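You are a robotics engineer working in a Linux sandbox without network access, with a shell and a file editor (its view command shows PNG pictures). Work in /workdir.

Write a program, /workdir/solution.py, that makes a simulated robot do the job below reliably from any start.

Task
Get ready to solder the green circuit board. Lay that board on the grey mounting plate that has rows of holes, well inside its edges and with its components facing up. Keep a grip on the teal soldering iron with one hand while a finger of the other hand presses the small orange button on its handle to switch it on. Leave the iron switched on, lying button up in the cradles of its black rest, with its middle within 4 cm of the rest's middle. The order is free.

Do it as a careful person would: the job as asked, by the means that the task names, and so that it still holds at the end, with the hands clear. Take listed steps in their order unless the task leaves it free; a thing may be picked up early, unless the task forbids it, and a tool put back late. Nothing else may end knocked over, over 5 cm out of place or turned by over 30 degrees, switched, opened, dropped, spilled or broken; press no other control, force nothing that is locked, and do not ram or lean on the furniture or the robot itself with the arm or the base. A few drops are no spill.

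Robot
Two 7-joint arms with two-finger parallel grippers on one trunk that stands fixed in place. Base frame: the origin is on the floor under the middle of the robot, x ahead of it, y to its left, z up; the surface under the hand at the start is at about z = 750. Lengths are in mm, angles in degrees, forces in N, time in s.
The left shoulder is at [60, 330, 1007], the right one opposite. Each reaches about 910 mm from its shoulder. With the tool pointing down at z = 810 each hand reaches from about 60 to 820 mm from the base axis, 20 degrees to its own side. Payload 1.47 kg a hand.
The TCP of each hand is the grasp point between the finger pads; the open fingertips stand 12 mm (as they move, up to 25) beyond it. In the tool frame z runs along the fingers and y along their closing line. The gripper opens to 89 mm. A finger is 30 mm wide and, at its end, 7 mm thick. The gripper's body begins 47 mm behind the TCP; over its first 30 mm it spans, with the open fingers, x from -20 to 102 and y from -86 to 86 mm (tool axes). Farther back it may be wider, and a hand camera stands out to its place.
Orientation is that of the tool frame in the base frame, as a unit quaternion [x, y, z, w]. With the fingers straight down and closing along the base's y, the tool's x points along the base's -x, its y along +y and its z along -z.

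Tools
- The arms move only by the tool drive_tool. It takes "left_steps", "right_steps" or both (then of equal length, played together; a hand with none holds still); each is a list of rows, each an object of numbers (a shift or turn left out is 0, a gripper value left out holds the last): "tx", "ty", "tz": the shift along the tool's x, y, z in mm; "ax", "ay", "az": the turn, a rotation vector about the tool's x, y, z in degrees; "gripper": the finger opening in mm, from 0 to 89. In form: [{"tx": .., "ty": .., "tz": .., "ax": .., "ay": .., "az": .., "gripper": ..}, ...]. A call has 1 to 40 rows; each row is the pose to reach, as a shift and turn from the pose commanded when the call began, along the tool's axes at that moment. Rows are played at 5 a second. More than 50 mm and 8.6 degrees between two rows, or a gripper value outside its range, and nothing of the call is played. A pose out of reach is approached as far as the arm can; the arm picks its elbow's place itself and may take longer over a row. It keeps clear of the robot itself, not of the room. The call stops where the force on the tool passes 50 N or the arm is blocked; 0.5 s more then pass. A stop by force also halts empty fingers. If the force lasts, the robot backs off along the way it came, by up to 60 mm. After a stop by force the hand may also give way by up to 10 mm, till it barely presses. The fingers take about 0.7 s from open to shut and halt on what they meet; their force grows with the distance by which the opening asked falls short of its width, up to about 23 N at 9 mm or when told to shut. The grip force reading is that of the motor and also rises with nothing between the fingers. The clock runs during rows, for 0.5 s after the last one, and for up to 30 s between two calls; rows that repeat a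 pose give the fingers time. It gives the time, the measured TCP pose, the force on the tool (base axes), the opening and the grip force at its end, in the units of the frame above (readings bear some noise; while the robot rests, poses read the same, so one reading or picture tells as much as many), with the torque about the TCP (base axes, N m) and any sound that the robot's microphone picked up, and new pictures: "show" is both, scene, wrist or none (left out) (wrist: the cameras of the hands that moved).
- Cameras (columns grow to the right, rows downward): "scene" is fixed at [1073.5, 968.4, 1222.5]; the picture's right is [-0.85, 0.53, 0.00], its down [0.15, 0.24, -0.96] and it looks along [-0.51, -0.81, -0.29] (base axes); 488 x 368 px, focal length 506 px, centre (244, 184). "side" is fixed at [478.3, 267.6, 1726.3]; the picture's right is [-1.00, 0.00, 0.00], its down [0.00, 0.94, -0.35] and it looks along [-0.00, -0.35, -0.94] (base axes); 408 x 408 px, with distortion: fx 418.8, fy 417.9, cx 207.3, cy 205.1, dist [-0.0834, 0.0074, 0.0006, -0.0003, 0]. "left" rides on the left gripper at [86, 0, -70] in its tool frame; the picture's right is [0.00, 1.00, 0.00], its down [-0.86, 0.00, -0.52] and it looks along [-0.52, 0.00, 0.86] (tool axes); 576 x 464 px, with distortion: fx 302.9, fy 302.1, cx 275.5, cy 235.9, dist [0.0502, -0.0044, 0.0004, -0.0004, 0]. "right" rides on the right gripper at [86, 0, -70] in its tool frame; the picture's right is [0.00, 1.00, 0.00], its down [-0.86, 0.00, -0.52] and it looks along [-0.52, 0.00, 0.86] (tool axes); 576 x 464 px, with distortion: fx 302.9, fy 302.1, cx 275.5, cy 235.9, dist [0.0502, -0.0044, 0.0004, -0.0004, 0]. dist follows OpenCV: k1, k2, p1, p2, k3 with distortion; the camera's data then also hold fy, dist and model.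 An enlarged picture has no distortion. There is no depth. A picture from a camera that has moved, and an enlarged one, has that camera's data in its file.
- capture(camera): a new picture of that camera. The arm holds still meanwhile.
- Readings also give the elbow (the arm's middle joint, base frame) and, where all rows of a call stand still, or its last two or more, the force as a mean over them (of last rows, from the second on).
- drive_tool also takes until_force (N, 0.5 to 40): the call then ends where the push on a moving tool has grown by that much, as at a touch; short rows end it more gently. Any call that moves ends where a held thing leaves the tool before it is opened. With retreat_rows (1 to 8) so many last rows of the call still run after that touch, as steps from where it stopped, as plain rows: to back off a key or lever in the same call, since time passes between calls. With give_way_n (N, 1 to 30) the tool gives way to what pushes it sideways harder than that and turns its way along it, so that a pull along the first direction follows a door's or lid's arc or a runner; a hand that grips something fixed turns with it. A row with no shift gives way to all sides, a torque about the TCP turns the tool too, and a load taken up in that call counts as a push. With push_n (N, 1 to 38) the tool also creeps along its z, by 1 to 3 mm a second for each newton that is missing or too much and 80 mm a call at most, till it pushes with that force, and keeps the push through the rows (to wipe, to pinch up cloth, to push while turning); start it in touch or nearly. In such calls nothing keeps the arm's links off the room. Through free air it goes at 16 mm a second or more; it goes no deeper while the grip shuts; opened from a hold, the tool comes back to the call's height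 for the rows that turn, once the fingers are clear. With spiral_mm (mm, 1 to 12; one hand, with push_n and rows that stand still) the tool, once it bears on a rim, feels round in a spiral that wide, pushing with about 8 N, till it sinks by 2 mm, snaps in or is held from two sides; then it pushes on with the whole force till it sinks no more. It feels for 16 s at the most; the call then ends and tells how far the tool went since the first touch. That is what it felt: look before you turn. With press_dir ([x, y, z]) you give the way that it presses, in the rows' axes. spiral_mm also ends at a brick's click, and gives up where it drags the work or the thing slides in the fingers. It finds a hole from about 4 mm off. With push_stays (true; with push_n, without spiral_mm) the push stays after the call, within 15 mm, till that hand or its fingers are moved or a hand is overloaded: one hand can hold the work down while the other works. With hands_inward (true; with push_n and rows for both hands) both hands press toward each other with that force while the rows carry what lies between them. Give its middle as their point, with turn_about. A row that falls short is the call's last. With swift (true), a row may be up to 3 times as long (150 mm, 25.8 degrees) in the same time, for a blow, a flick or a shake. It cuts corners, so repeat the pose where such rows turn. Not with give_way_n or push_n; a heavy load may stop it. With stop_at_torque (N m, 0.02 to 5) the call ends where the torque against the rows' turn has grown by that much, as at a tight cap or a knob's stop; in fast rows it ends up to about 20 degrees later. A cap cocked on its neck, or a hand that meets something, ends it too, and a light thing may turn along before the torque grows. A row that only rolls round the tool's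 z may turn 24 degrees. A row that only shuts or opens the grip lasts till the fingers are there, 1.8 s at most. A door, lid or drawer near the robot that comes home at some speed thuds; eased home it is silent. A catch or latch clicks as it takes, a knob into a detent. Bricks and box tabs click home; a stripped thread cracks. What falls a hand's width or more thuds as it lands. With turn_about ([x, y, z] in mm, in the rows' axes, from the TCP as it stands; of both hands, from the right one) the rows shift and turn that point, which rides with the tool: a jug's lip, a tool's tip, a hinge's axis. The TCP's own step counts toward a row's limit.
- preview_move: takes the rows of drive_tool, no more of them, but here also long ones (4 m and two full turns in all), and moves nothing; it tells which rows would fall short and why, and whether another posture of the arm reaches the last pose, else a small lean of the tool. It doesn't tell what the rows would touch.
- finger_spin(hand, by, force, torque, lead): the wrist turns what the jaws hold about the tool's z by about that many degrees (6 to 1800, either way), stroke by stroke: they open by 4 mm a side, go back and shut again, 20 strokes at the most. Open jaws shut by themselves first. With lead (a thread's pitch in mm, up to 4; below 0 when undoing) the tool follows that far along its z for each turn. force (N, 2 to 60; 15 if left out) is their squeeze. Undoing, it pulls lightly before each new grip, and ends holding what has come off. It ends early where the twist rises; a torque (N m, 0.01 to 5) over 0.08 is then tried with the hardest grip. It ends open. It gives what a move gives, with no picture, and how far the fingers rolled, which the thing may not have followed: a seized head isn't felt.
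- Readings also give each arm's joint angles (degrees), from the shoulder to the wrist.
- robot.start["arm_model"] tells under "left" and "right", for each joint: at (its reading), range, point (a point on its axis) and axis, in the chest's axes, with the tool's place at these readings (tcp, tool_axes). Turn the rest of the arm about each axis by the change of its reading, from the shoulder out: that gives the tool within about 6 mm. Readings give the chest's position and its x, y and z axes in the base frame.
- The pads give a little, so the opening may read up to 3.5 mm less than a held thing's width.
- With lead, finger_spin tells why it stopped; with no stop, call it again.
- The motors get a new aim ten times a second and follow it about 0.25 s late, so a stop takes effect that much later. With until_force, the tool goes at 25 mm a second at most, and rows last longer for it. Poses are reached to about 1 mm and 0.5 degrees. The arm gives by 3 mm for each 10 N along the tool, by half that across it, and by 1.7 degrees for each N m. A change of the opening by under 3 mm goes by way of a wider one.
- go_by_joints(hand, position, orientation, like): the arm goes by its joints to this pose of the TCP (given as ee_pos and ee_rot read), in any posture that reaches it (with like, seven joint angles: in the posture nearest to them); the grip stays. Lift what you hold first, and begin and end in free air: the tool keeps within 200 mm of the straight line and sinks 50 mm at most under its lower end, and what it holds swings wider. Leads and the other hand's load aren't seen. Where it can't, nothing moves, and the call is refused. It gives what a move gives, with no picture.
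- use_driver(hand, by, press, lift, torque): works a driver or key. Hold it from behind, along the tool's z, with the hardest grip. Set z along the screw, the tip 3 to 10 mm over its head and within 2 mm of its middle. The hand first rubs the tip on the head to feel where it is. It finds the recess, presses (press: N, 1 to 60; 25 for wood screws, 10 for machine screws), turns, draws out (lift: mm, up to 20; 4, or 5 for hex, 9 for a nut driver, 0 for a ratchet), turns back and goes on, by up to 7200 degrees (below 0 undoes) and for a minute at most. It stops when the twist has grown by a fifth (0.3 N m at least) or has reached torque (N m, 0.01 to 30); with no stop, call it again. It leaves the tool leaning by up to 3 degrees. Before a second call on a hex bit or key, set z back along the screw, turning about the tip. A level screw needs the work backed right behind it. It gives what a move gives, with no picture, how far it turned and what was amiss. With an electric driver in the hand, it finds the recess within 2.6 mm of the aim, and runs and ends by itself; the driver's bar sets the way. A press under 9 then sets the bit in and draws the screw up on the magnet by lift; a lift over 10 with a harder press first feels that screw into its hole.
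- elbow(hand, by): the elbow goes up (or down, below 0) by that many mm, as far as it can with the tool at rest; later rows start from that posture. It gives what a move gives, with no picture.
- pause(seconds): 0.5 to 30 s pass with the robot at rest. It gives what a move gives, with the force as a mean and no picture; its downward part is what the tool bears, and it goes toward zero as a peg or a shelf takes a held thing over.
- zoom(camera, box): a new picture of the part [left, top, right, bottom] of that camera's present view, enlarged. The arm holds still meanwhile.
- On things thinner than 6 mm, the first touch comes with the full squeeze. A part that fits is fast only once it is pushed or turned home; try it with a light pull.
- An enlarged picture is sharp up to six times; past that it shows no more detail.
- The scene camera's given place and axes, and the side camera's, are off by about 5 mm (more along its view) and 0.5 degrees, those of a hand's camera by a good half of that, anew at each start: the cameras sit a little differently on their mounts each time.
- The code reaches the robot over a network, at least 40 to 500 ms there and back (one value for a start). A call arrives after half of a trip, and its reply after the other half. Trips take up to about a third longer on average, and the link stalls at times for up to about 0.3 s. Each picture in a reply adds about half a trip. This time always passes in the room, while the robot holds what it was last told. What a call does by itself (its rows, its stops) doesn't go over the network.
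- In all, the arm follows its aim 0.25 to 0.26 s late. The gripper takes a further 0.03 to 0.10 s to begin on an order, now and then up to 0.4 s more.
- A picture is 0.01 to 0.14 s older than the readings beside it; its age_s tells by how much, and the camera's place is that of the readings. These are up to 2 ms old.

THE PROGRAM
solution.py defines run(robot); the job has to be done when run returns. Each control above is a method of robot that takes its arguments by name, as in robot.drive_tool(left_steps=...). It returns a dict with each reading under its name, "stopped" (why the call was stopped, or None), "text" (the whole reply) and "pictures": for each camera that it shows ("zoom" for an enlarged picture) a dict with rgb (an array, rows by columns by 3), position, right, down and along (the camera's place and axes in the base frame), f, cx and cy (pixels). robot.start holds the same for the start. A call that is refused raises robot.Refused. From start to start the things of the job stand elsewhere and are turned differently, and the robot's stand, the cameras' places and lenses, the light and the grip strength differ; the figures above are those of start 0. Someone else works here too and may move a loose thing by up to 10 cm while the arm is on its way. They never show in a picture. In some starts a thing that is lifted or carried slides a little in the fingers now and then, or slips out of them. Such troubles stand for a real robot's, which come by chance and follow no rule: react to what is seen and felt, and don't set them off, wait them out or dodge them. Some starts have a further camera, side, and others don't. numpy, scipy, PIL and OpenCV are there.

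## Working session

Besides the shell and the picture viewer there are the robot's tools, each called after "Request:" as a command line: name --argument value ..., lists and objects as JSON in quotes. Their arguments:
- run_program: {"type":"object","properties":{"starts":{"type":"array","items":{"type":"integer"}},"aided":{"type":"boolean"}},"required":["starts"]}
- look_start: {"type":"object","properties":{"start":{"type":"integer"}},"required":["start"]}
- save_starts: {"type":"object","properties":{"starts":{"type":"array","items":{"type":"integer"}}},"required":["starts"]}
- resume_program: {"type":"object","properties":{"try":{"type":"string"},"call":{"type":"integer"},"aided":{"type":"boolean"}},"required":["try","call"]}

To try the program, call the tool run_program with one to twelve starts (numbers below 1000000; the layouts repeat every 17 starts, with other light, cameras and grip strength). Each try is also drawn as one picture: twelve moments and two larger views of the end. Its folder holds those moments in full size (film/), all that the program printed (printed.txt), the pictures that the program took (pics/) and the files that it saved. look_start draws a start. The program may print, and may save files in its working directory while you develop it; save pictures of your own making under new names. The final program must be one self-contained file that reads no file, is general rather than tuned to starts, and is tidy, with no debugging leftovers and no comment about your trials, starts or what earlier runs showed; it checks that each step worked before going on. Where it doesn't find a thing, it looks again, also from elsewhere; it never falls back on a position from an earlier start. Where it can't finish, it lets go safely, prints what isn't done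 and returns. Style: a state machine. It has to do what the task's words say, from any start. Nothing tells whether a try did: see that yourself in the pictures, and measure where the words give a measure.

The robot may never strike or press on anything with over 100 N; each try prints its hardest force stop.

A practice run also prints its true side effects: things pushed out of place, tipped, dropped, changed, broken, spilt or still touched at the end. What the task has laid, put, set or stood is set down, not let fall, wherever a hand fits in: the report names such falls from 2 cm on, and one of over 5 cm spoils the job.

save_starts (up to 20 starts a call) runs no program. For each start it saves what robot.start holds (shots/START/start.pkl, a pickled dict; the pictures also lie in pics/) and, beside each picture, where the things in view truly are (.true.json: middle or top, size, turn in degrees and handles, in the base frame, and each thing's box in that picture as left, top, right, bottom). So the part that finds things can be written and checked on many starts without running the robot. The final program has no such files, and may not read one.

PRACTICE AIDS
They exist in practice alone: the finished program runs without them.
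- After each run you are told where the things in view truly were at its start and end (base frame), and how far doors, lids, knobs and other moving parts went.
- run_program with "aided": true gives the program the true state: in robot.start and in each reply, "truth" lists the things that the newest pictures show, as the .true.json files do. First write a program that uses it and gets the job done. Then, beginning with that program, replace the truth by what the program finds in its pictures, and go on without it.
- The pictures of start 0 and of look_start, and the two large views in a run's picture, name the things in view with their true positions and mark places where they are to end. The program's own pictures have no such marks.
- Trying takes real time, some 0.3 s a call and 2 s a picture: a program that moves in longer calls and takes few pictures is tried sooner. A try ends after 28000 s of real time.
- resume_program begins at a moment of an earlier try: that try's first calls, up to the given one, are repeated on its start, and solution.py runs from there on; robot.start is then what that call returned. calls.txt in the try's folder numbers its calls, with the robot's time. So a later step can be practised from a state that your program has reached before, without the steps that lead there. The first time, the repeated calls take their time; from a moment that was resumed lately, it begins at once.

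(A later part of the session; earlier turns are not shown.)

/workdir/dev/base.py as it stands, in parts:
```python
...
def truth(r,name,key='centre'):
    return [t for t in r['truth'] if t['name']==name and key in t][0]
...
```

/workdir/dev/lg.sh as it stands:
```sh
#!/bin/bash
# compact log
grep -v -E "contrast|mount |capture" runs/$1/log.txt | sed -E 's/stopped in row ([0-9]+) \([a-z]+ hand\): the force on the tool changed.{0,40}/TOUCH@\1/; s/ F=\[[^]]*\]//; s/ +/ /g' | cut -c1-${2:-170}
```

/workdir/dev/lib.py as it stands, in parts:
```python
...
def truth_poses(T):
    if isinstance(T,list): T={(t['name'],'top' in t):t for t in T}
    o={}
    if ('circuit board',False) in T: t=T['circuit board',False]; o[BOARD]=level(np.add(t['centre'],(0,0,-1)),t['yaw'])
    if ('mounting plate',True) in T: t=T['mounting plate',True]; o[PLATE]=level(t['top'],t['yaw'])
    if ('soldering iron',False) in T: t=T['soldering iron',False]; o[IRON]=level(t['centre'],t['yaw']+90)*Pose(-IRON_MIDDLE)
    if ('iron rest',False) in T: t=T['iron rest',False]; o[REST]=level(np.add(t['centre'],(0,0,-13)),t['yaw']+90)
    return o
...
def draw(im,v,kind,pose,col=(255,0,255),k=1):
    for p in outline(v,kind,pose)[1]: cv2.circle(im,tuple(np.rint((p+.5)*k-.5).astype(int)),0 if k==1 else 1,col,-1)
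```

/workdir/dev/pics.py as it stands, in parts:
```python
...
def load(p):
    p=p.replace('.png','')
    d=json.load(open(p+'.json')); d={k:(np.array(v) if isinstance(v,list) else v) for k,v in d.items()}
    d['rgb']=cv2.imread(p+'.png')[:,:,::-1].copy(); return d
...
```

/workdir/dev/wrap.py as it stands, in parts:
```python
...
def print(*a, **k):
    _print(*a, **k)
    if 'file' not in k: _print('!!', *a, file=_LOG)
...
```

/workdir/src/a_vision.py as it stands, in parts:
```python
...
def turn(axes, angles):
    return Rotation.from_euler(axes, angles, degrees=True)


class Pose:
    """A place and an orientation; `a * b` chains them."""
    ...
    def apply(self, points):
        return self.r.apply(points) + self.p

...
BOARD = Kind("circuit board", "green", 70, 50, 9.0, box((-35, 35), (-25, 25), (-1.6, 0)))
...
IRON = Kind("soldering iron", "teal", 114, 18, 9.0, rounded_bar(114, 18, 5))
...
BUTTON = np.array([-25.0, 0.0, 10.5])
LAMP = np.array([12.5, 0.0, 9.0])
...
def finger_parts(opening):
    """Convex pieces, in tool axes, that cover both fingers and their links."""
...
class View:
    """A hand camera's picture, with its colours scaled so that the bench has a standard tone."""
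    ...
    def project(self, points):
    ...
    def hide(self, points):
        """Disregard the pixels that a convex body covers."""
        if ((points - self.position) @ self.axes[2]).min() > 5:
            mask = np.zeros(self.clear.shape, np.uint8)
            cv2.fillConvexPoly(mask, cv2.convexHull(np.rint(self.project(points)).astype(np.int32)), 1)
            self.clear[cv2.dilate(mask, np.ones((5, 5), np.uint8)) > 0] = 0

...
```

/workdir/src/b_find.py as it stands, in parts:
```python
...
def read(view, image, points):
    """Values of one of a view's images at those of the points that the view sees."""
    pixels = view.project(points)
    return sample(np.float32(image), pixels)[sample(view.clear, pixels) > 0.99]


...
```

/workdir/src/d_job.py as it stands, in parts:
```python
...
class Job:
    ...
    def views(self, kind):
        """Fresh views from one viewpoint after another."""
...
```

```bash
cd /workdir; dev/lg.sh 011_start1 | head -70
```

```text
== SURVEY
 fit plate 1v flat m=0.98 s=0.88 sp=0.8 [674.1 150.8 766. ] [89.6 -0. -0. ] err [ 2.2 -1.9 -0. ] -0.4 truetilt 0
 fit rest 1v flat m=0.26 s=1.00 sp=3.4 [819.4 272.2 754. ] [89.3 0. 0. ] err [249.4 382.2 0. ] 89.3 truetilt 0
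 fit rest 1v flat m=0.44 s=1.00 sp=1.5 [906.6 399.5 754. ] [-0.8 -0. -0. ] err [336.6 509.5 0. ] -0.8 truetilt 0
 fit rest 1v flat m=0.60 s=0.72 sp=1.1 [713.8 495.7 754. ] [12.7 -0. -0. ] err [143.8 605.7 0. ] 12.7 truetilt 0
 fit board 1v flat m=1.00 s=1.00 sp=0.5 [509.3 343.7 759. ] [59.6 0. 0. ] err [ 1. 0.9 -0. ] -0.4 truetilt 0
 fit iron 1v flat m=1.00 s=1.00 sp=0.5 [441.8 136.3 759. ] [62.8 -0. -0. ] err [ 2.1 -1. -0. ] -0.2 truetilt 0
 fit rest 1v flat m=1.00 s=1.00 sp=0.6 [ 569.9 -110.2 754. ] [ 0.2 0. -0. ] err [-0.1 -0.2 -0. ] 0.2 truetilt 0
== PICK_BOARD
 #1 t=8 right n=34 [412.3, -382.6, 967.1] j7=-18.6 w=88.8 
 #2 t=10 right n=3 [410.3, -400.4, 965.5] j7=-11.1 w=88.8 
 #3 preview left hand would fall short: row 7, 8, 9 (row 7: joint 7 at its end (1 is at the shoulder); short by 8.0 mm and 104.0 degrees; another posture of the arm reach
 #5 t=13 left n=13 [510.0, 344.4, 849.5] j7=-137.4 w=88.8 
 fit board 1v flat m=1.00 s=1.00 sp=0.3 [509.3 344.8 759. ] [59.6 0. -0. ] err [ 0. 0.4 -0. ] -0.4 truetilt 0
 #7 t=15 left n=3 [508.7, 343.9, 802.3] j7=-143.6 w=72.0 
 fit board 1v flat m=1.00 s=1.00 sp=0.2 [509. 344.6 759. ] [59.6 0. -0. ] err [ 0.3 0.1 -0. ] -0.4 truetilt 0
 #9 t=18 left n=11 [509.7, 345.2, 774.7] j7=-148.1 w=72.0 3 
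 #10 t=19 left n=3 [509.7, 345.2, 774.8] j7=-148.1 w=50.0 
 #11 t=21 left n=4 [508.7, 345.2, 814.6] j7=-142.1 w=38.7 
!! PICK_BOARD: the circuit board is no longer in the left hand
== RECOVER
 #12 t=22 left n=3 [507.8, 345.9, 824.3] j7=-141.0 w=0.0 stopped in row 2 (left hand): the held thing left the tool; the commanded pose is now the 
!! RECOVER: the left hand was stopped: stopped in row 2 (left hand): the held thing left the tool; the commanded pose is now the measured one
== RECOVER
 #13 t=23 left n=3 [507.4, 345.6, 858.3] j7=-135.1 w=0.0 
== CHECK_BOARD
 #15 t=29 left n=25 [601.2, 168.9, 991.1] j7=-28.9 w=88.8 
 #16 t=30 left n=3 [602.9, 172.2, 991.3] j7=-28.7 w=88.8 
 fit plate 1v flat m=0.80 s=0.99 sp=0.5 [676.5 155.9 766. ] [89.5 -0. 0. ] err [-2.9 0.5 -0. ] -0.5 truetilt 0
 fit board 1v flat m=1.00 s=0.41 sp=1.1 [504.7 352.2 759. ] [60.7 0. 0. ] err [-3.6 -0. 0. ] -0.3 truetilt 0
== PICK_BOARD
 #19 t=35 left n=20 [505.0, 353.6, 848.3] j7=20.0 w=88.8 
 fit board 1v flat m=1.00 s=1.00 sp=0.3 [503.5 350.2 759. ] [60.9 -0. -0. ] err [-1.3 -0.1 -0. ] -0.1 truetilt 0
 #21 t=37 left n=3 [503.1, 349.9, 802.7] j7=17.9 w=71.9 
 fit board 1v flat m=1.00 s=1.00 sp=0.2 [503.8 349.6 759. ] [61. -0. 0.] err [-0.9 0.4 -0. ] -0.0 truetilt 0
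 #23 t=40 left n=11 [504.5, 350.2, 773.0] j7=16.1 w=71.9 3 
 #24 t=41 left n=3 [504.4, 350.1, 773.2] j7=16.1 w=49.8 
 #25 t=43 left n=4 [505.3, 349.8, 814.7] j7=18.7 w=49.8 
== LAY_BOARD
 #26 t=47 left n=19 [676.6, 155.3, 814.4] j7=-23.5 w=49.8 
 #27 t=52 left n=27 [677.8, 155.2, 794.7] j7=-23.7 w=49.8 2 TOUCH@20
 #28 t=53 left n=3 [677.8, 155.2, 794.8] j7=-23.7 w=66.2 
 #29 t=55 left n=4 [677.6, 154.1, 859.5] j7=-21.4 w=66.2 
== CHECK_BOARD
 #31 t=57 left n=7 [604.5, 178.5, 991.5] j7=-25.6 w=88.8 
 fit plate 1v flat m=0.80 s=1.00 sp=0.5 [676.5 156.1 766. ] [89.6 -0. 0. ] err [-3.1 0.5 -0. ] -0.4 truetilt 0
 fit board 1v flat m=0.70 s=1.00 sp=0.5 [676.9 157.4 775. ] [-15.9 0. -0. ] err [-0.5 -1.6 -0. ] -0.9 truetilt 0
 fit board 1v loose m=0.72 s=1.00 sp=3.9 [676.8 157.6 771. ] [-15.9 -1.2 2.3] err [-0.4 -1.8 -4. ] -0.9 truetilt 0
 fit board 1v flat m=0.70 s=1.00 sp=0.5 [676.9 157.4 775. ] [164.1 -0. 0. ] err [-0.5 -1.6 -0. ] -0.9 truetilt 0
 fit board 1v loose m=0.73 s=1.00 sp=3.9 [676.8 157.6 770.7] [164.1 1.3 -2.5] err [-0.4 -1.8 -4.3] -0.9 truetilt 0
 #34 t=59 left n=5 [610.2, 176.0, 884.9] j7=-34.5 w=88.8 
 fit board 1v flat m=0.75 s=1.00 sp=0.3 [676.6 156.3 775. ] [-15.8 0. -0. ] err [-0.5 -0.4 -0. ] -0.8 truetilt 0
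 fit board 1v loose m=0.75 s=1.00 sp=1.8 [676.6 156.3 773.7] [-15.8 -0.2 0.1] err [-0.5 -0.5 -1.3] -0.8 truetilt 0
== PICK_IRON
== SHIFT_IRON
 #37 t=65 left n=25 [432.4, 117.3, 851.5] j7=-91.6 w=88.8 
 fit iron 1v flat m=0.98 s=1.00 sp=0.4 [443.1 137.7 759. ] [-117.2 -0. -0. ] err [ 0.3 -0.5 -0. ] -0.2 truetilt 0
 #39 t=67 left n=3 [431.3, 120.2, 804.1] j7=-103.2 w=39.6 
 fit iron 1v flat m=0.98 s=1.00 sp=0.3 [443. 137.7 759. ] [-117.2 0. -0. ] err [ 0.3 -0.6 -0. ] -0.2 truetilt 0
 #41 t=70 left n=11 [433.8, 119.0, 775.3] j7=-108.4 w=39.6 3 
 #42 t=71 left n=3 [433.7, 119.1, 775.3] j7=-108.4 w=17.9 
 #43 t=73 left n=4 [433.0, 120.3, 816.6] j7=-101.1 w=17.9 
 #44 t=76 left n=8 [412.3, 28.3, 816.3] j7=-69.1 w=0.2 stopped in row 8 (left hand): the held thing left the tool; the commanded pose is now the 
!! SHIFT_IRON: the soldering iron is no longer in the left hand
== RECOVER
 #45 t=77 left n=3 [412.8, 28.5, 861.1] j7=-62.8 w=0.2 
== CHECK_IRON
 #47 t=80 left n=12 [382.5, 72.4, 918.6] j7=15.7 w=88.6 
 fit iron 1v flat m=0.38 s=1.00 sp=0.8 [418.2 46.8 759. ] [-97.6 -0. -0. ] err [33.8 -1.9 -0. ] -4.6 truetilt 0
 fit iron 1v loose m=0.61 s=1.00 sp=7.7 [421.5 46.2 761. ] [-93.7 1.1 -0.6] err [34.2 1.5 2. ] -0.7 truetilt 0
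```

```bash
cd /workdir; ls runs/011_start5/pics | grep png | tr '\n' ' '; cat >> dev/lib.py <<'E'
def run_views(run):
    out={}
    for d in pickle.load(open(f'/workdir/runs/{run}/views.pkl','rb')):
        h=d['hand']; r=d['readings']; f=f"/workdir/runs/{run}/pics/{d['n']:03d}_{h}.png"
        if not os.path.exists(f): continue
        d['file']=f; out[d['n']]=d
    return out
def mkview(d):
    h=d['hand']; r=d['readings']; o='left' if h=='right' else 'right'
    pic=dict(d['pic'],rgb=cv2.imread(d['file'])[:,:,::-1].copy())
    P=lambda h:Pose(r[h+'_ee_pos'],Rotation.from_quat(r[h+'_ee_rot']))
    v=View(pic,P(h),r[h+'_grip_width'],d['mount']); v.raw=pic['rgb']
    for part in finger_parts(r[o+'_grip_width']): v.hide(P(o).apply(part))
    v.truth=truth_poses(d['truth'] or []); v.other=P(o)
    return v
def crop(v,P,w,h,k,marks=(),outl=()):
    im=v.raw.copy(); e=(v.clear>0).astype(np.uint8); im=cv2.resize(im,None,fx=k,fy=k,interpolation=cv2.INTER_CUBIC)
    cs,_=cv2.findContours(cv2.resize(e,None,fx=k,fy=k,interpolation=cv2.INTER_NEAREST),cv2.RETR_LIST,cv2.CHAIN_APPROX_NONE); cv2.drawContours(im,cs,-1,(255,0,0),1)
    for kind,pose in outl: draw(im,v,kind,pose,k=k)
    for p in marks: cv2.circle(im,tuple(np.rint((v.project(p)+.5)*k).astype(int)),2,(0,255,0),-1)
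    c=(v.project(P)*k).astype(int)+1000; im=cv2.copyMakeBorder(im,1000,1000,1000,1000,0)
    return im[c[1]-h//2:c[1]+h//2,c[0]-w//2:c[0]+w//2]
def sheet(ims,cols,f='dev/v.png'):
    ims=list(ims)
    while len(ims)%cols: ims.append(ims[0]*0)
    cv2.imwrite(f,np.vstack([np.hstack(ims[i:i+cols]) for i in range(0,len(ims),cols)])[:,:,::-1])
E
cat > dev/t7.py <<'E'
exec(open('dev/lib.py').read())
D=run_views('011_start5'); ims=[]
P=Pose([463.7,50.2,793.3],turn('ZYX',[-90.3,-3.1,-0.2]))
for n in (73,74):
    v=mkview(D[n]); ims.append(crop(v,P.apply([10,0,0]),700,700,4,[P.apply(LAMP),P.apply(BUTTON)],[(IRON,P)]))
    print([t for t in D[n]['truth'] if 'solder' in t['name']])
for n in (36,39):
    v=mkview(D[n]); T=v.truth[BOARD]; ims.append(crop(v,T.p,700,700,4,[],[(BOARD,T)]))
sheet(ims,2)
E
python3 dev/t7.py
```

```text
000_left.png 000_right.png 000_scene.png 000_side.png 009_left.png 014_left.png 016_left.png 026_left.png 030_left.png 032_left.png 045_left.png 049_left.png 053_left.png 057_left.png 060_left.png 066_right.png 070_right.png 072_right.png 077_right.png 081_right.png 085_left.png 086_right.png 092_left.png 093_right.png 099_left.png 100_right.png 106_left.png 107_right.png 113_left.png 114_right.png 127_left.png 132_right.png 136_right.png 138_right.png 142_right.png 145_right.png 153_right.png Traceback (most recent call last):
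  File "/workdir/dev/t7.py", line 5, in <module>
    v=mkview(D[n]); ims.append(crop(v,P.apply([10,0,0]),700,700,4,[P.apply(LAMP),P.apply(BUTTON)],[(IRON,P)]))
             ~^^^
KeyError: 73
```

View /workdir/dev/v.png

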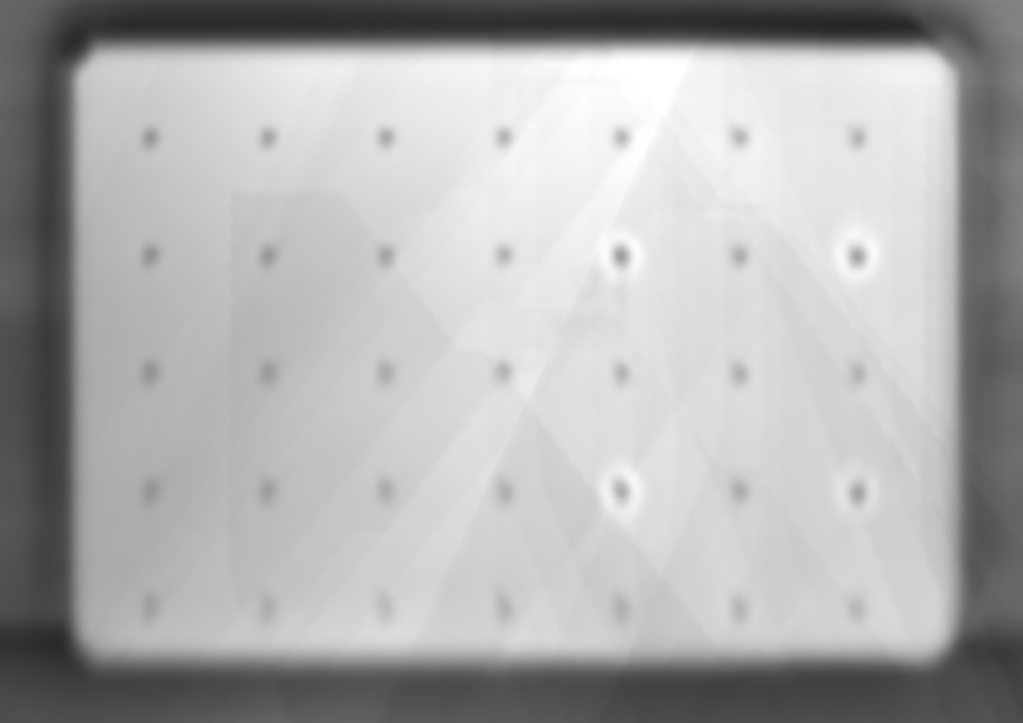

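```bash
cd /workdir && ls && wc -l src/*.py && cat src/a_vision.py
```

```text
__pycache__
dev
pics
runs
shots
solution.py
src
start0
  288 src/a_vision.py
  162 src/b_find.py
  176 src/c_hands.py
  409 src/d_job.py
 1035 total
"""Lay the circuit board on its plate, switch the soldering iron on and lay it in its rest.

Lengths are in mm, angles in degrees, forces in N; places are in the robot's base frame.
"""
from collections import Counter
from dataclasses import dataclass
from enum import Enum, auto
from itertools import product

import cv2
import numpy as np
from scipy.optimize import least_squares
from scipy.spatial.transform import Rotation

# ---------------------------------------------------------------------------- geometry

UP = np.array([0.0, 0.0, 1.0])
BENCH_Z = 750.0


def wrap(angle):
    return (angle + 180.0) % 360.0 - 180.0


def heading(yaw):
    return np.array([np.cos(np.radians(yaw)), np.sin(np.radians(yaw)), 0.0])


def bearing(vector):
    return np.degrees(np.arctan2(vector[1], vector[0]))


def turn(axes, angles):
    return Rotation.from_euler(axes, angles, degrees=True)


class Pose:
    """A place and an orientation; `a * b` chains them."""

    def __init__(self, p, r=None):
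        self.p = np.array(p, float)
        self.r = Rotation.identity() if r is None else r

    def __mul__(self, other):
        return Pose(self.apply(other.p), self.r * other.r)

    def apply(self, points):
        return self.r.apply(points) + self.p

    def inverse(self):
        return Pose(-self.r.inv().apply(self.p), self.r.inv())

    def shifted(self, by):
        return Pose(self.p + by, self.r)

    def axis(self, index):
        return self.r.as_matrix()[:, index]

    @property
    def yaw(self):
        return bearing(self.axis(0))


def level(p, yaw):
    return Pose(p, turn("z", yaw))


HALF_TURN = level((0, 0, 0), 180)


def gap(a, b):
    """The distance and the angle between two poses."""
    return np.linalg.norm(a.p - b.p), np.degrees((a.r.inv() * b.r).magnitude())


def near(a, b, distance, angle):
    return all(np.less(gap(a, b), (distance, angle)))


def hanging(yaw, lean=0.0, roll=0.0):
    """A tool that points down with its camera toward `yaw`; `lean` swings the fingers to that side."""
    return turn("z", yaw) * turn("XYX", (180, lean, roll))


def yaw_and_tilt(rotation):
    """A tool's orientation as a yaw, and a rotation vector (tool axes) that tilts it from hanging."""
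    down = rotation.inv().apply(-UP)
    axis = np.cross(down, UP)
    sine = np.linalg.norm(axis)
    tilt = axis / max(sine, 1e-9) * np.arctan2(sine, down[2])
    return bearing((rotation * Rotation.from_rotvec(-tilt)).apply((1, 0, 0))), tilt


def box(xs, ys, zs):
    return np.array(list(product(xs, ys, zs)), float)


def rounded_slab(length, width, thickness, radius):
    """Corner points of a slab with rounded corners whose top is centred on the origin."""
    x, y = length / 2 - radius, width / 2 - radius
    ring = [radius * heading(angle) for angle in range(0, 360, 30)]
    return np.array([c + r for c in box((-x, x), (-y, y), (-thickness, 0)) for r in ring])


def rounded_bar(length, side, radius):
    """Corner points of a square bar with rounded edges, centred on the origin."""
    x, y = length / 2 - radius, side / 2 - radius
    ball = box(*[(-1, -0.4, 0, 0.4, 1)] * 3)
    ball = ball[np.abs(ball).max(axis=1) == 1]
    ball *= radius / np.linalg.norm(ball, axis=1, keepdims=True)
    return np.array([c + b for c in box((-x, x), (-y, y), (-y, y)) for b in ball if (c * b >= 0).all()])


# ---------------------------------------------------------------------------- the things

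@dataclass(frozen=True, eq=False)
class Kind:
    name: str
    colour: str
    length: float
    width: float
    height: float       # of the origin above what the thing lies on
    corners: np.ndarray


BOARD = Kind("circuit board", "green", 70, 50, 9.0, box((-35, 35), (-25, 25), (-1.6, 0)))
PLATE = Kind("mounting plate", "grey", 295, 205, 16.0, rounded_slab(295, 205, 0, 12))
IRON = Kind("soldering iron", "teal", 114, 18, 9.0, rounded_bar(114, 18, 5))
REST = Kind("iron rest", "black", 150, 60, 4.0, rounded_slab(150, 60, 4, 7))

# The iron's origin is the middle of its handle; x runs to the tip, z through the button's face.
BUTTON = np.array([-25.0, 0.0, 10.5])
LAMP = np.array([12.5, 0.0, 9.0])
IRON_MIDDLE = np.array([34.5, 0.0, 0.0])
SHAFT = box((57, 127), (-3.5, 3.5), (-3.5, 3.5))

# The rest's origin is the middle of its base's top; x runs to the end that has no cradle.
CRADLES_X = (-44.0, 20.0)
CRADLE_FLOOR = 16.0
CRADLE_EDGES = np.vstack([box(CRADLES_X, (-13, 13), (30,)), box(CRADLES_X, (-6, 0, 6), (CRADLE_FLOOR,))])

HOLES = box(39.3 * np.arange(-3, 4), 39.3 * np.arange(-2, 3), (0,))


# ---------------------------------------------------------------------------- pictures

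WOOD = np.array([200.0, 150.0, 65.0])


def fingertip(opening):
    """How far the fingertips stand beyond the grasp point."""
    return np.interp(opening, (0, 20, 40, 55, 70, 89), (24.6, 25.2, 24.2, 22.0, 18.8, 12.5))


def finger_parts(opening):
    """Convex pieces, in tool axes, that cover both fingers and their links."""
    inner, tip = opening / 2, fingertip(opening)
    pieces = [box((-15.5, 15.5), (inner, inner + 7), (tip, tip - 45)),
              box((-9, 9), (inner + 6, inner + 14), (tip - 7, tip - 45)),
              np.vstack([box((-19, 19), (inner + 1, inner + 19), (tip - 40, tip - 55)),
                         box((-19, 19), (10, inner + 45), (-47, -60))])]
    return [piece * (1, side, 1) for piece in pieces for side in (-1, 1)]


def sample(image, pixels):
    """Values of an image at pixels given as an array of shape (..., 2)."""
    grid = np.asarray(pixels, np.float32)
    flat = grid.reshape(-1, grid.shape[-2] if grid.ndim > 1 else 1, 2)
    values = cv2.remap(image, flat, None, cv2.INTER_LINEAR)
    return values.reshape(grid.shape[:-1] + image.shape[2:])


class View:
    """A hand camera's picture, with its colours scaled so that the bench has a standard tone."""

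    def __init__(self, picture, tool, opening, mount_error):
        self.tool, self.opening = tool, opening
        self.position = picture["position"] + tool.r.apply(mount_error)
        self.axes = np.array([picture["right"], picture["down"], picture["along"]])
        self.matrix = np.array([[picture["f"], 0, picture["cx"]],
                                [0, picture.get("fy", picture["f"]), picture["cy"]], [0, 0, 1]])
        self.distortion = np.array(picture.get("dist", np.zeros(5)), float)

        raw = cv2.GaussianBlur(picture["rgb"].astype(np.float32), (0, 0), 0.7)
        red, green, blue = cv2.split(raw)
        wood = (green > 60) & (blue < 0.68 * green) & (red > 0.95 * green) & (red < 1.8 * green)
        tone = np.median(raw[wood], axis=0) if wood.mean() > 0.02 else WOOD
        self.rgb = raw * (WOOD / np.maximum(tone, 10)).astype(np.float32)
        red, green, blue = cv2.split(self.rgb)
        self.brightness = green / np.float32(WOOD[1])
        self.redness = np.log((red + 8) / (green + 8))
        self.blueness = np.log((blue + 8) / (green + 8))
        self.not_wood = (blue + green - 2 * red) / 500
        self.paleness = blue / 300

        self.clear = np.zeros(raw.shape[:2], np.float32)
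        self.clear[2:-2, 2:-2] = 1
        for part in finger_parts(opening):
            self.hide(tool.apply(part))

    def project(self, points):
        local = (np.asarray(points, float) - self.position) @ self.axes.T
        xy = np.clip(local[..., :2] / np.maximum(local[..., 2:], 1.0), -2, 2)
        x, y = xy[..., 0], xy[..., 1]
        k1, k2, p1, p2, k3 = self.distortion
        r2 = np.minimum(x * x + y * y, 3.0)
        radial = 1 + r2 * (k1 + r2 * (k2 + r2 * k3))
        bent = np.stack([x * radial + 2 * p1 * x * y + p2 * (r2 + 2 * x * x),
                         y * radial + 2 * p2 * x * y + p1 * (r2 + 2 * y * y)], axis=-1)
        return bent * np.diag(self.matrix)[:2] + self.matrix[:2, 2]

    def hide(self, points):
        """Disregard the pixels that a convex body covers."""
        if ((points - self.position) @ self.axes[2]).min() > 5:
            mask = np.zeros(self.clear.shape, np.uint8)
            cv2.fillConvexPoly(mask, cv2.convexHull(np.rint(self.project(points)).astype(np.int32)), 1)
            self.clear[cv2.dilate(mask, np.ones((5, 5), np.uint8)) > 0] = 0

    def colour(self, name):
        """The pixels that have one of the things' colours."""
        light, red, blue = self.brightness, self.redness, self.blueness
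        if name == "green":
            return (red < -0.05) & (blue < -0.12) & (light > 0.12)
        if name == "teal":
            return (red < -0.15) & (blue > -0.2) & (blue < 0.38) & (light > 0.15)
        if name == "black":
            return (light < 0.7) & (blue > -0.4) & (red > -0.45)
        return (light > 0.45) & (blue > -0.45) & (red > -0.1)


def find_edges(image, pixels, normals, reach):
    """The sharpest fall of `image` along each normal: its distance in pixels and its depth."""
    steps = np.arange(-reach - 1.5, reach + 1.6, 0.5)
    profiles = sample(image, pixels[:, None] + normals[:, None] * steps[None, :, None])
    falls = profiles[:, :-4] - profiles[:, 4:]
    steps = steps[2:-2]
    best = np.argmax((falls * (1 - 0.3 * np.abs(steps) / reach))[:, 1:-1], axis=1) + 1
    before, peak, after = (falls[np.arange(len(best)), best + k] for k in (-1, 0, 1))
    fraction = np.clip(0.5 * (after - before) / np.maximum(2 * peak - before - after, 1e-6), -0.5, 0.5)
    return steps[best] + 0.5 * fraction, peak


def edge_normals(view, points, along, outward):
    """Pixels of points on an outline, with the unit normals that lead out of it."""
    pixels = view.project(points)
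    normals = (view.project(points + 0.05 * along) - pixels)[:, ::-1] * (1, -1)
    normals /= np.maximum(np.linalg.norm(normals, axis=1, keepdims=True), 1e-9)
    side = np.sum(normals * (view.project(points + outward) - pixels), axis=1)
    return pixels, normals * np.where(side < 0, -1, 1)[:, None]


def finger_edges(opening):
    """Points on the outlines of the open fingertips, each with its line's direction and a way outward."""
    inner, tip = opening / 2 + 0.6, fingertip(opening) - 0.7
    lines = [((14.8, inner + 2.5, tip), (14.8, inner + 5.2, tip), (0, 0, 1), 5),
             ((14.8, inner + 7.6, tip - 1.5), (14.8, inner + 7.6, tip - 10), (0, 1, 0), 8),
             ((11, inner, tip), (-10, inner, tip), (0, -1, 0), 10),
             ((-14.4, inner, tip - 5), (-14.4, inner, tip - 16), (0, -1, 0), 5)]
    rows = [np.array([point, np.subtract(end, start), outward]) * (1, side, 1)
            for start, end, outward, count in lines for point in np.linspace(start, end, count) for side in (-1, 1)]
    return np.array(rows).transpose(1, 0, 2)


def measure_mount(view):
    """How far the camera sits from where the view assumes it (tool axes), and a weight for that."""
    points, along, outward = (view.tool.r.apply(part) for part in finger_edges(view.opening))
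    points = points + view.tool.p
    darkness = -np.sqrt(view.brightness + 0.02)
    normals = edge_normals(view, points, along, outward)[1]

    def seen_at(error):
        return view.project(points - np.asarray(error)[..., None, :] @ view.axes)

    errors = box(np.arange(-7, 7.1), np.arange(-7, 7.1), np.arange(-12, 12.1, 2))
    pixels = seen_at(errors)
    contrast = sample(darkness, pixels - 2 * normals) - sample(darkness, pixels + 2 * normals)
    error = errors[np.argmax(np.clip(contrast, -0.1, 0.3).sum(axis=1))]
    for reach in (4, 2):
        pixels = seen_at(error)
        distance, depth = find_edges(darkness, pixels, normals, reach)
        edges, good = pixels + normals * distance[:, None], depth > 0.1
        if good.sum() < 20:
            return np.zeros(3), 0.0
        fit = least_squares(lambda e: np.sum((seen_at(e) - edges) * normals, axis=1)[good],
                            error, loss="cauchy", f_scale=0.5)
        error = fit.x
    share = np.sum(np.abs(fit.fun) < 1.0) / len(points)
    return view.tool.r.inv().apply(error @ view.axes), max(0.0, share - 0.6)
```

```bash
cd /workdir && cat src/b_find.py
```

```text
# ---------------------------------------------------------------------------- finding the things

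FLAT = (30, 30, 0.1, 0.05, 0.05, 20)        # how far a fit may stray: shifts, then turns, in the thing's axes
LOOSE = (30, 30, 12, 8, 8, 20)
IN_HAND = (8, 0.5, 5, 0.3, 8, 0.3)
EDGE_BIAS = 0.2                             # pixels by which blur moves a dark thing's edge inward


@dataclass
class Fit:
    pose: Pose
    match: float        # share of the visible outline that lies on an edge
    seen: float         # share of the outline that is visible
    spread: float       # expected error at the thing's ends

    @property
    def good(self):
        return self.match > 0.72 and self.spread < 4.0


def rough_places(view, kind, support, count=3):
    """The level poses at which a rectangle of the thing's size best covers its colour."""
    cell = max(3.0, kind.width / 15)
    xs, ys = np.arange(150, 1000, cell), np.arange(-700, 750, cell)
    plan = np.stack(np.meshgrid(xs, ys, [support + kind.height], indexing="ij"), axis=-1)[:, :, 0]
    pixels = view.project(plan)
    evidence = sample(view.clear * (2 * view.colour(kind.colour).astype(np.float32) - 1), pixels)

    reach = int(np.hypot(kind.length, kind.width) / 2 / cell) + 5
    dx, dy = np.mgrid[-reach:reach + 1, -reach:reach + 1] * cell
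    best, best_yaw = np.zeros_like(evidence), np.zeros_like(evidence)
    for yaw in range(0, 180, 5):
        cos, sin = heading(yaw)[:2]
        outside = np.maximum(np.abs(dx * cos + dy * sin) - kind.length / 2, np.abs(dy * cos - dx * sin) - kind.width / 2)
        inside, ring = outside < 0, (outside > cell) & (outside < 4 * cell)
        template = (inside / inside.sum() - 0.5 * ring / ring.sum()).astype(np.float32)
        score = cv2.matchTemplate(np.pad(evidence, reach), template, cv2.TM_CCORR)
        best_yaw[score > best] = yaw
        np.maximum(best, score, out=best)

    places = []
    while len(places) < count and best.max() > 0.4:
        index = np.unravel_index(np.argmax(best), best.shape)
        places.append(level(plan[index], best_yaw[index]))
        best[np.linalg.norm(plan - plan[index], axis=-1) < kind.length * 0.7] = -1
    return places


def outline(view, kind, pose, count=120):
    """Points (thing's axes) spread over the outline that a view sees, with their pixels and normals."""
    rays = pose.apply(kind.corners) - view.position
    shadow = rays[:, :2] / np.maximum(-rays[:, 2:], 1.0)
    loop = kind.corners[cv2.convexHull(shadow.astype(np.float32) * 1000, returnPoints=False)[:, 0]]
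    sides = np.roll(loop, -1, axis=0) - loop
    lengths = np.linalg.norm(sides, axis=1)
    way = (np.arange(count) + 0.5) * lengths.sum() / count
    side = np.searchsorted(np.cumsum(lengths), way)
    along = sides[side] / lengths[side, None]
    points = loop[side] + along * (way - (np.cumsum(lengths) - lengths)[side])[:, None]
    outward = 0.02 * (points - kind.corners.mean(axis=0))
    pixels, normals = edge_normals(view, pose.apply(points), pose.r.apply(along), pose.r.apply(outward))
    visible = (sample(view.clear, pixels - 2 * normals) > 0.99) & (sample(view.clear, pixels + 2 * normals) > 0.99)
    return points[visible], pixels[visible], normals[visible], visible.mean()


def fit_outline(views, kind, start, freedom):
    """Move a pose until the thing's outline lies on the edges in the views."""
    def pose_at(change):
        return start * Pose(change[:3], Rotation.from_rotvec(change[3:], degrees=True))

    def misses(change):
        pose = pose_at(change)
        return np.concatenate([np.sum((view.project(pose.apply(points)) - edges) * normals, axis=1)
                               for view, points, edges, normals in found])

    change, prior = np.zeros(6), np.diag(1.0 / np.square(freedom))
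    for reach in (14, 8, 4, 3):
        found, sharp, seen = [], [], 0.0
        for view in views:
            points, pixels, normals, share = outline(view, kind, pose_at(change))
            if len(points) >= 10:
                image = view.paleness if kind is PLATE else view.not_wood
                distance, depth = find_edges(image, pixels, normals, reach)
                found.append((view, points, pixels + normals * (distance[:, None] + EDGE_BIAS), normals))
                sharp.append(depth > 0.05)
                seen = max(seen, share)
        if not found:
            return Fit(start, 0.0, 0.0, np.inf)
        sharp = np.concatenate(sharp)
        for _ in range(5):
            miss = misses(change)
            slopes = np.array([(misses(change + 0.05 * step) - miss) / 0.05 for step in np.eye(6)]).T
            weights = 0.5 * sharp / (1 + (miss * 4 / reach) ** 2) ** 2
            normal = slopes.T @ (slopes * weights[:, None]) + prior
            change = change - np.linalg.solve(normal, slopes.T @ (weights * miss) + prior @ change)
    errors = np.sqrt(np.diag(np.linalg.inv(normal)))
    spread = np.linalg.norm(np.r_[errors[:3], np.radians(errors[4:]) * kind.length / 2])
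    return Fit(pose_at(change), np.mean(sharp & (np.abs(misses(change)) < 1.5)), seen, spread)


def disc(radius, rings=3):
    """Points that fill a level disc."""
    return np.array([radius * (ring + 1) / rings * heading(angle + 15 * ring)
                     for ring in range(rings) for angle in range(0, 360, 30)])


def read(view, image, points):
    """Values of one of a view's images at those of the points that the view sees."""
    pixels = view.project(points)
    return sample(np.float32(image), pixels)[sample(view.clear, pixels) > 0.99]


def button_contrast(view, iron):
    """How much redder the button's place is than the handle beside it; 0 where the view can't tell."""
    toward = view.position - iron.apply(BUTTON)
    on = read(view, view.redness, iron.apply(BUTTON + disc(2.5)))
    off = read(view, view.redness, iron.apply(box((-36, -34, -16, -14), (-2, 0, 2), (9,))))
    if toward @ iron.axis(2) < 0.3 * np.linalg.norm(toward) or len(on) < 18 or len(off) < 3:
        return 0.0
    return np.median(on) - np.median(off)


def cradle_contrast(view, rest):
    """How much the bright edges of the cradles stand out at the places where they should be."""
    detail = view.paleness - cv2.morphologyEx(view.paleness, cv2.MORPH_OPEN, np.ones((15, 15), np.uint8))
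    values = read(view, cv2.dilate(detail, np.ones((3, 3), np.uint8)), rest.apply(CRADLE_EDGES))
    return np.sum(np.minimum(values, 0.25)) / len(CRADLE_EDGES)


def hole_share(view, plate):
    """The share of the places in the plate's grid near which there is a dark dot."""
    darker = cv2.morphologyEx(view.brightness, cv2.MORPH_BLACKHAT, np.ones((9, 9), np.uint8))
    near = [read(view, darker, plate.apply(hole + disc(10, 6))) for hole in HOLES]
    return np.mean([values.max() > 0.1 for values in near if len(values) > 60] or [0.0])


def lamp_state(view, iron):
    """True if the iron's power lamp is lit, False if it is dark, None if the view can't tell."""
    red = view.rgb[..., 0]
    lamp = read(view, red, iron.apply(LAMP + disc(3.2, 5)))
    around = read(view, red, iron.apply(LAMP + box((-4, -2, 0, 2, 4), (-3.8, 3.8), (0,))))
    if len(lamp) < 45 or len(around) < 4:
        return None
    dark, bright = np.percentile(lamp, (8, 92))
    handle = np.median(around)
    if bright > handle + 45 and dark > 0.6 * handle:
        return True
    return False if bright < handle + 20 else None


def identify(view, kind, pose):
    """The pose turned the right way round, or None if the thing's own marks aren't there."""
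    if kind is PLATE:
        return pose if hole_share(view, pose) > 0.5 else None
    if kind is BOARD:
        green = read(view, view.colour("green"), pose.apply(box(range(-30, 31, 4), range(-20, 21, 4), (0,))))
        return pose if len(green) and green.mean() > 0.25 else None
    contrast, least = (button_contrast, 0.3) if kind is IRON else (cradle_contrast, 0.12)
    best = max((pose, pose * HALF_TURN), key=lambda option: contrast(view, option))
    return best if contrast(view, best) > least else None
```

```bash
cd /workdir && cat src/c_hands.py
```

```text
# ---------------------------------------------------------------------------- the hands

OPEN = 89.0
CAMERA = np.array([86.0, 0.0, -70.0])       # in tool axes
CLEAR_SIGHT = np.array([-0.29, 0.0, 0.96])  # the middle of the view that the fingers leave free
WRIST = np.array([0.0, 0.0, -247.0])
SAFE_Z = 860.0                              # an empty hand at this height is above all loose things


class Trouble(Exception):
    """A step didn't go as it should."""


class Link:
    """The robot, with its newest readings."""

    def __init__(self, robot):
        self.robot, self.readings = robot, dict(robot.start)

    def call(self, control, **arguments):
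        try:
            reply = getattr(self.robot, control)(**arguments)
        except self.robot.Refused as refusal:
            raise Trouble(f"{control} was refused: {refusal}") from refusal
        self.readings.update(reply)
        return reply


class Hand:
    """One arm with its gripper and camera."""

    def __init__(self, link, name):
        self.link, self.name = link, name
        self.side = 1 if name == "left" else -1
        start = link.readings
        self.shoulder = np.add(start["chest position"], start["arm_model"][name]["point"][0])
        self.aim = self.pose
        self.load = None            # the kind of thing held
        self.load_pose = None       # its pose in tool axes
        self.mount_errors = [(np.zeros(3), 1e-3)]

    @property
    def pose(self):
        readings = self.link.readings
        return Pose(readings[f"{self.name}_ee_pos"], Rotation.from_quat(readings[f"{self.name}_ee_rot"]))

    @property
    def opening(self):
        return self.link.readings[f"{self.name}_grip_width"]

    @property
    def holds_load(self):
        return self.load is not None and -5 < self.opening - self.load.width < 4

    # ---- seeing

    def view(self, picture):
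        """A picture of this hand's camera, corrected for how the camera sits on its mount."""
        if self.opening > OPEN - 2:
            self.mount_errors.append(measure_mount(View(picture, self.pose, self.opening, np.zeros(3))))
        errors, weights = zip(*self.mount_errors)
        return View(picture, self.pose, self.opening, np.average(errors, axis=0, weights=np.square(weights)))

    def look(self):
        return self.view(self.link.call("capture", camera=self.name)["pictures"][self.name])

    def viewpoint(self, point, distance, swing=0.0):
        """A pose from which the camera has a free view of a point."""
        away = (point - self.shoulder)[:2]
        rotation = hanging(bearing(away) + swing, np.clip((np.linalg.norm(away) - 400) / 12, 0, 22))
        return Pose(point - rotation.apply(CAMERA + distance * CLEAR_SIGHT), rotation)

    # ---- planning

    def winding(self, pose):
        """About how far the wrist is turned from the middle of its range at a pose."""
        return wrap(yaw_and_tilt(pose.r)[0] - bearing(pose.apply(WRIST) - self.shoulder))

    def stretch(self, pose):
        return np.linalg.norm((pose.apply(WRIST) - self.shoulder)[:2])

    def route(self, goal):
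        """The pose at each share of the way to a goal, and the way's length and angle."""
        start = self.aim
        (yaw, tilt), (goal_yaw, goal_tilt) = yaw_and_tilt(start.r), yaw_and_tilt(goal.r)
        twist = wrap(goal_yaw - yaw)
        if abs(twist) > 20:
            joint = self.side * self.link.readings[f"{self.name}_joint angles"][6]
            wound = joint + wrap(self.winding(start) - joint)
            twist += 360 * round((self.winding(goal) - wound - twist) / 360)

        def pose_at(share):
            rotation = hanging(yaw + share * twist) * Rotation.from_rotvec(tilt + share * (goal_tilt - tilt))
            return Pose(start.p + share * (goal.p - start.p), rotation)

        return pose_at, np.linalg.norm(goal.p - start.p), abs(twist) + np.degrees(np.linalg.norm(goal_tilt - tilt))

    def rows(self, poses, opening=None):
        rows = []
        for pose in poses:
            step = self.aim.inverse() * pose
            values = np.r_[step.p, step.r.as_rotvec(degrees=True)]
            rows.append(dict(zip(("tx", "ty", "tz", "ax", "ay", "az"), values.tolist())))
            if opening is not None:
                rows[-1]["gripper"] = float(opening)
        return {f"{self.name}_steps": rows}

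    def can_reach(self, goal, *then):
        pose_at = self.route(goal)[0]
        poses = [pose_at(share) for share in np.linspace(0, 1, 9)[1:]] + list(then)
        return "every row is in reach" in self.link.call("preview_move", **self.rows(poses))["text"]

    # ---- moving

    def drive(self, poses, opening=None, **options):
        """Play poses as rows; tells why the robot stopped early, if it did."""
        stopped = self.link.call("drive_tool", **self.rows(poses, opening), **options)["stopped"]
        goal, reached = poses[-1], self.pose
        if stopped or not near(goal, reached, 3, 1.5):
            self.aim = reached
        else:
            miss = goal.inverse() * reached
            self.aim = goal * Pose(0.2 * miss.p, Rotation.from_rotvec(0.2 * miss.r.as_rotvec()))
        if self.load and not self.holds_load:
            name, self.load = self.load.name, None
            raise Trouble(f"the {name} is no longer in the {self.name} hand")
        return stopped

    def move(self, goal, opening=None):
        """Go to a pose through free air, starting and ending gently."""
        pace, spin = (28, 7) if self.load else (45, 8.2)
        for _ in range(6):
            pose_at, length, angle = self.route(goal)
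            needed = np.pi / 2 * max(length / pace, angle / spin, 1)
            part = min(1.0, 38 / needed, 170 / max(angle, 1))
            shares = part * (1 - np.cos(np.linspace(0, np.pi, int(np.ceil(part * needed)) + 1)[1:])) / 2
            stopped = self.drive([pose_at(share) for share in shares] + [pose_at(part)], opening)
            if stopped:
                raise Trouble(f"the {self.name} hand was stopped: {stopped}")
            if near(goal, self.pose, 3, 1.5):
                return
        raise Trouble(f"the {self.name} hand can't get to {np.round(goal.p)}")

    def feel(self, goal, force, pace):
        """Go slowly toward a pose until the tool meets something; tells whether it did."""
        pose_at, length, angle = self.route(goal)
        count = int(np.clip(np.ceil(max(length / pace, angle / 2)), 1, 39))
        poses = [pose_at(share) for share in np.linspace(0, 1, count + 1)[1:]]
        return bool(self.drive(poses + [goal], until_force=force))

    def set_fingers(self, opening):
        self.drive([self.aim] * 3, opening)

    def grip(self, kind, pose):
        self.set_fingers(0)
        self.load, self.load_pose = kind, self.pose.inverse() * pose
        if not self.holds_load:
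            self.load = None
            raise Trouble(f"the {self.name} hand shut to {self.opening:.0f} mm, which isn't the {kind.name}")

    def release(self):
        self.load = None
        self.set_fingers(min(self.opening + 16, OPEN))

    def rise(self):
        """Take the empty hand straight up to where it can travel."""
        if self.aim.p[2] < SAFE_Z - 25:
            self.move(self.aim.shifted((SAFE_Z - self.aim.p[2]) * UP))

    def park(self):
        home = Pose(self.shoulder + (350, 70 * self.side, -40), hanging(0))
        if not near(home, self.pose, 10, 5):
            self.rise()
            self.move(home, OPEN)
```

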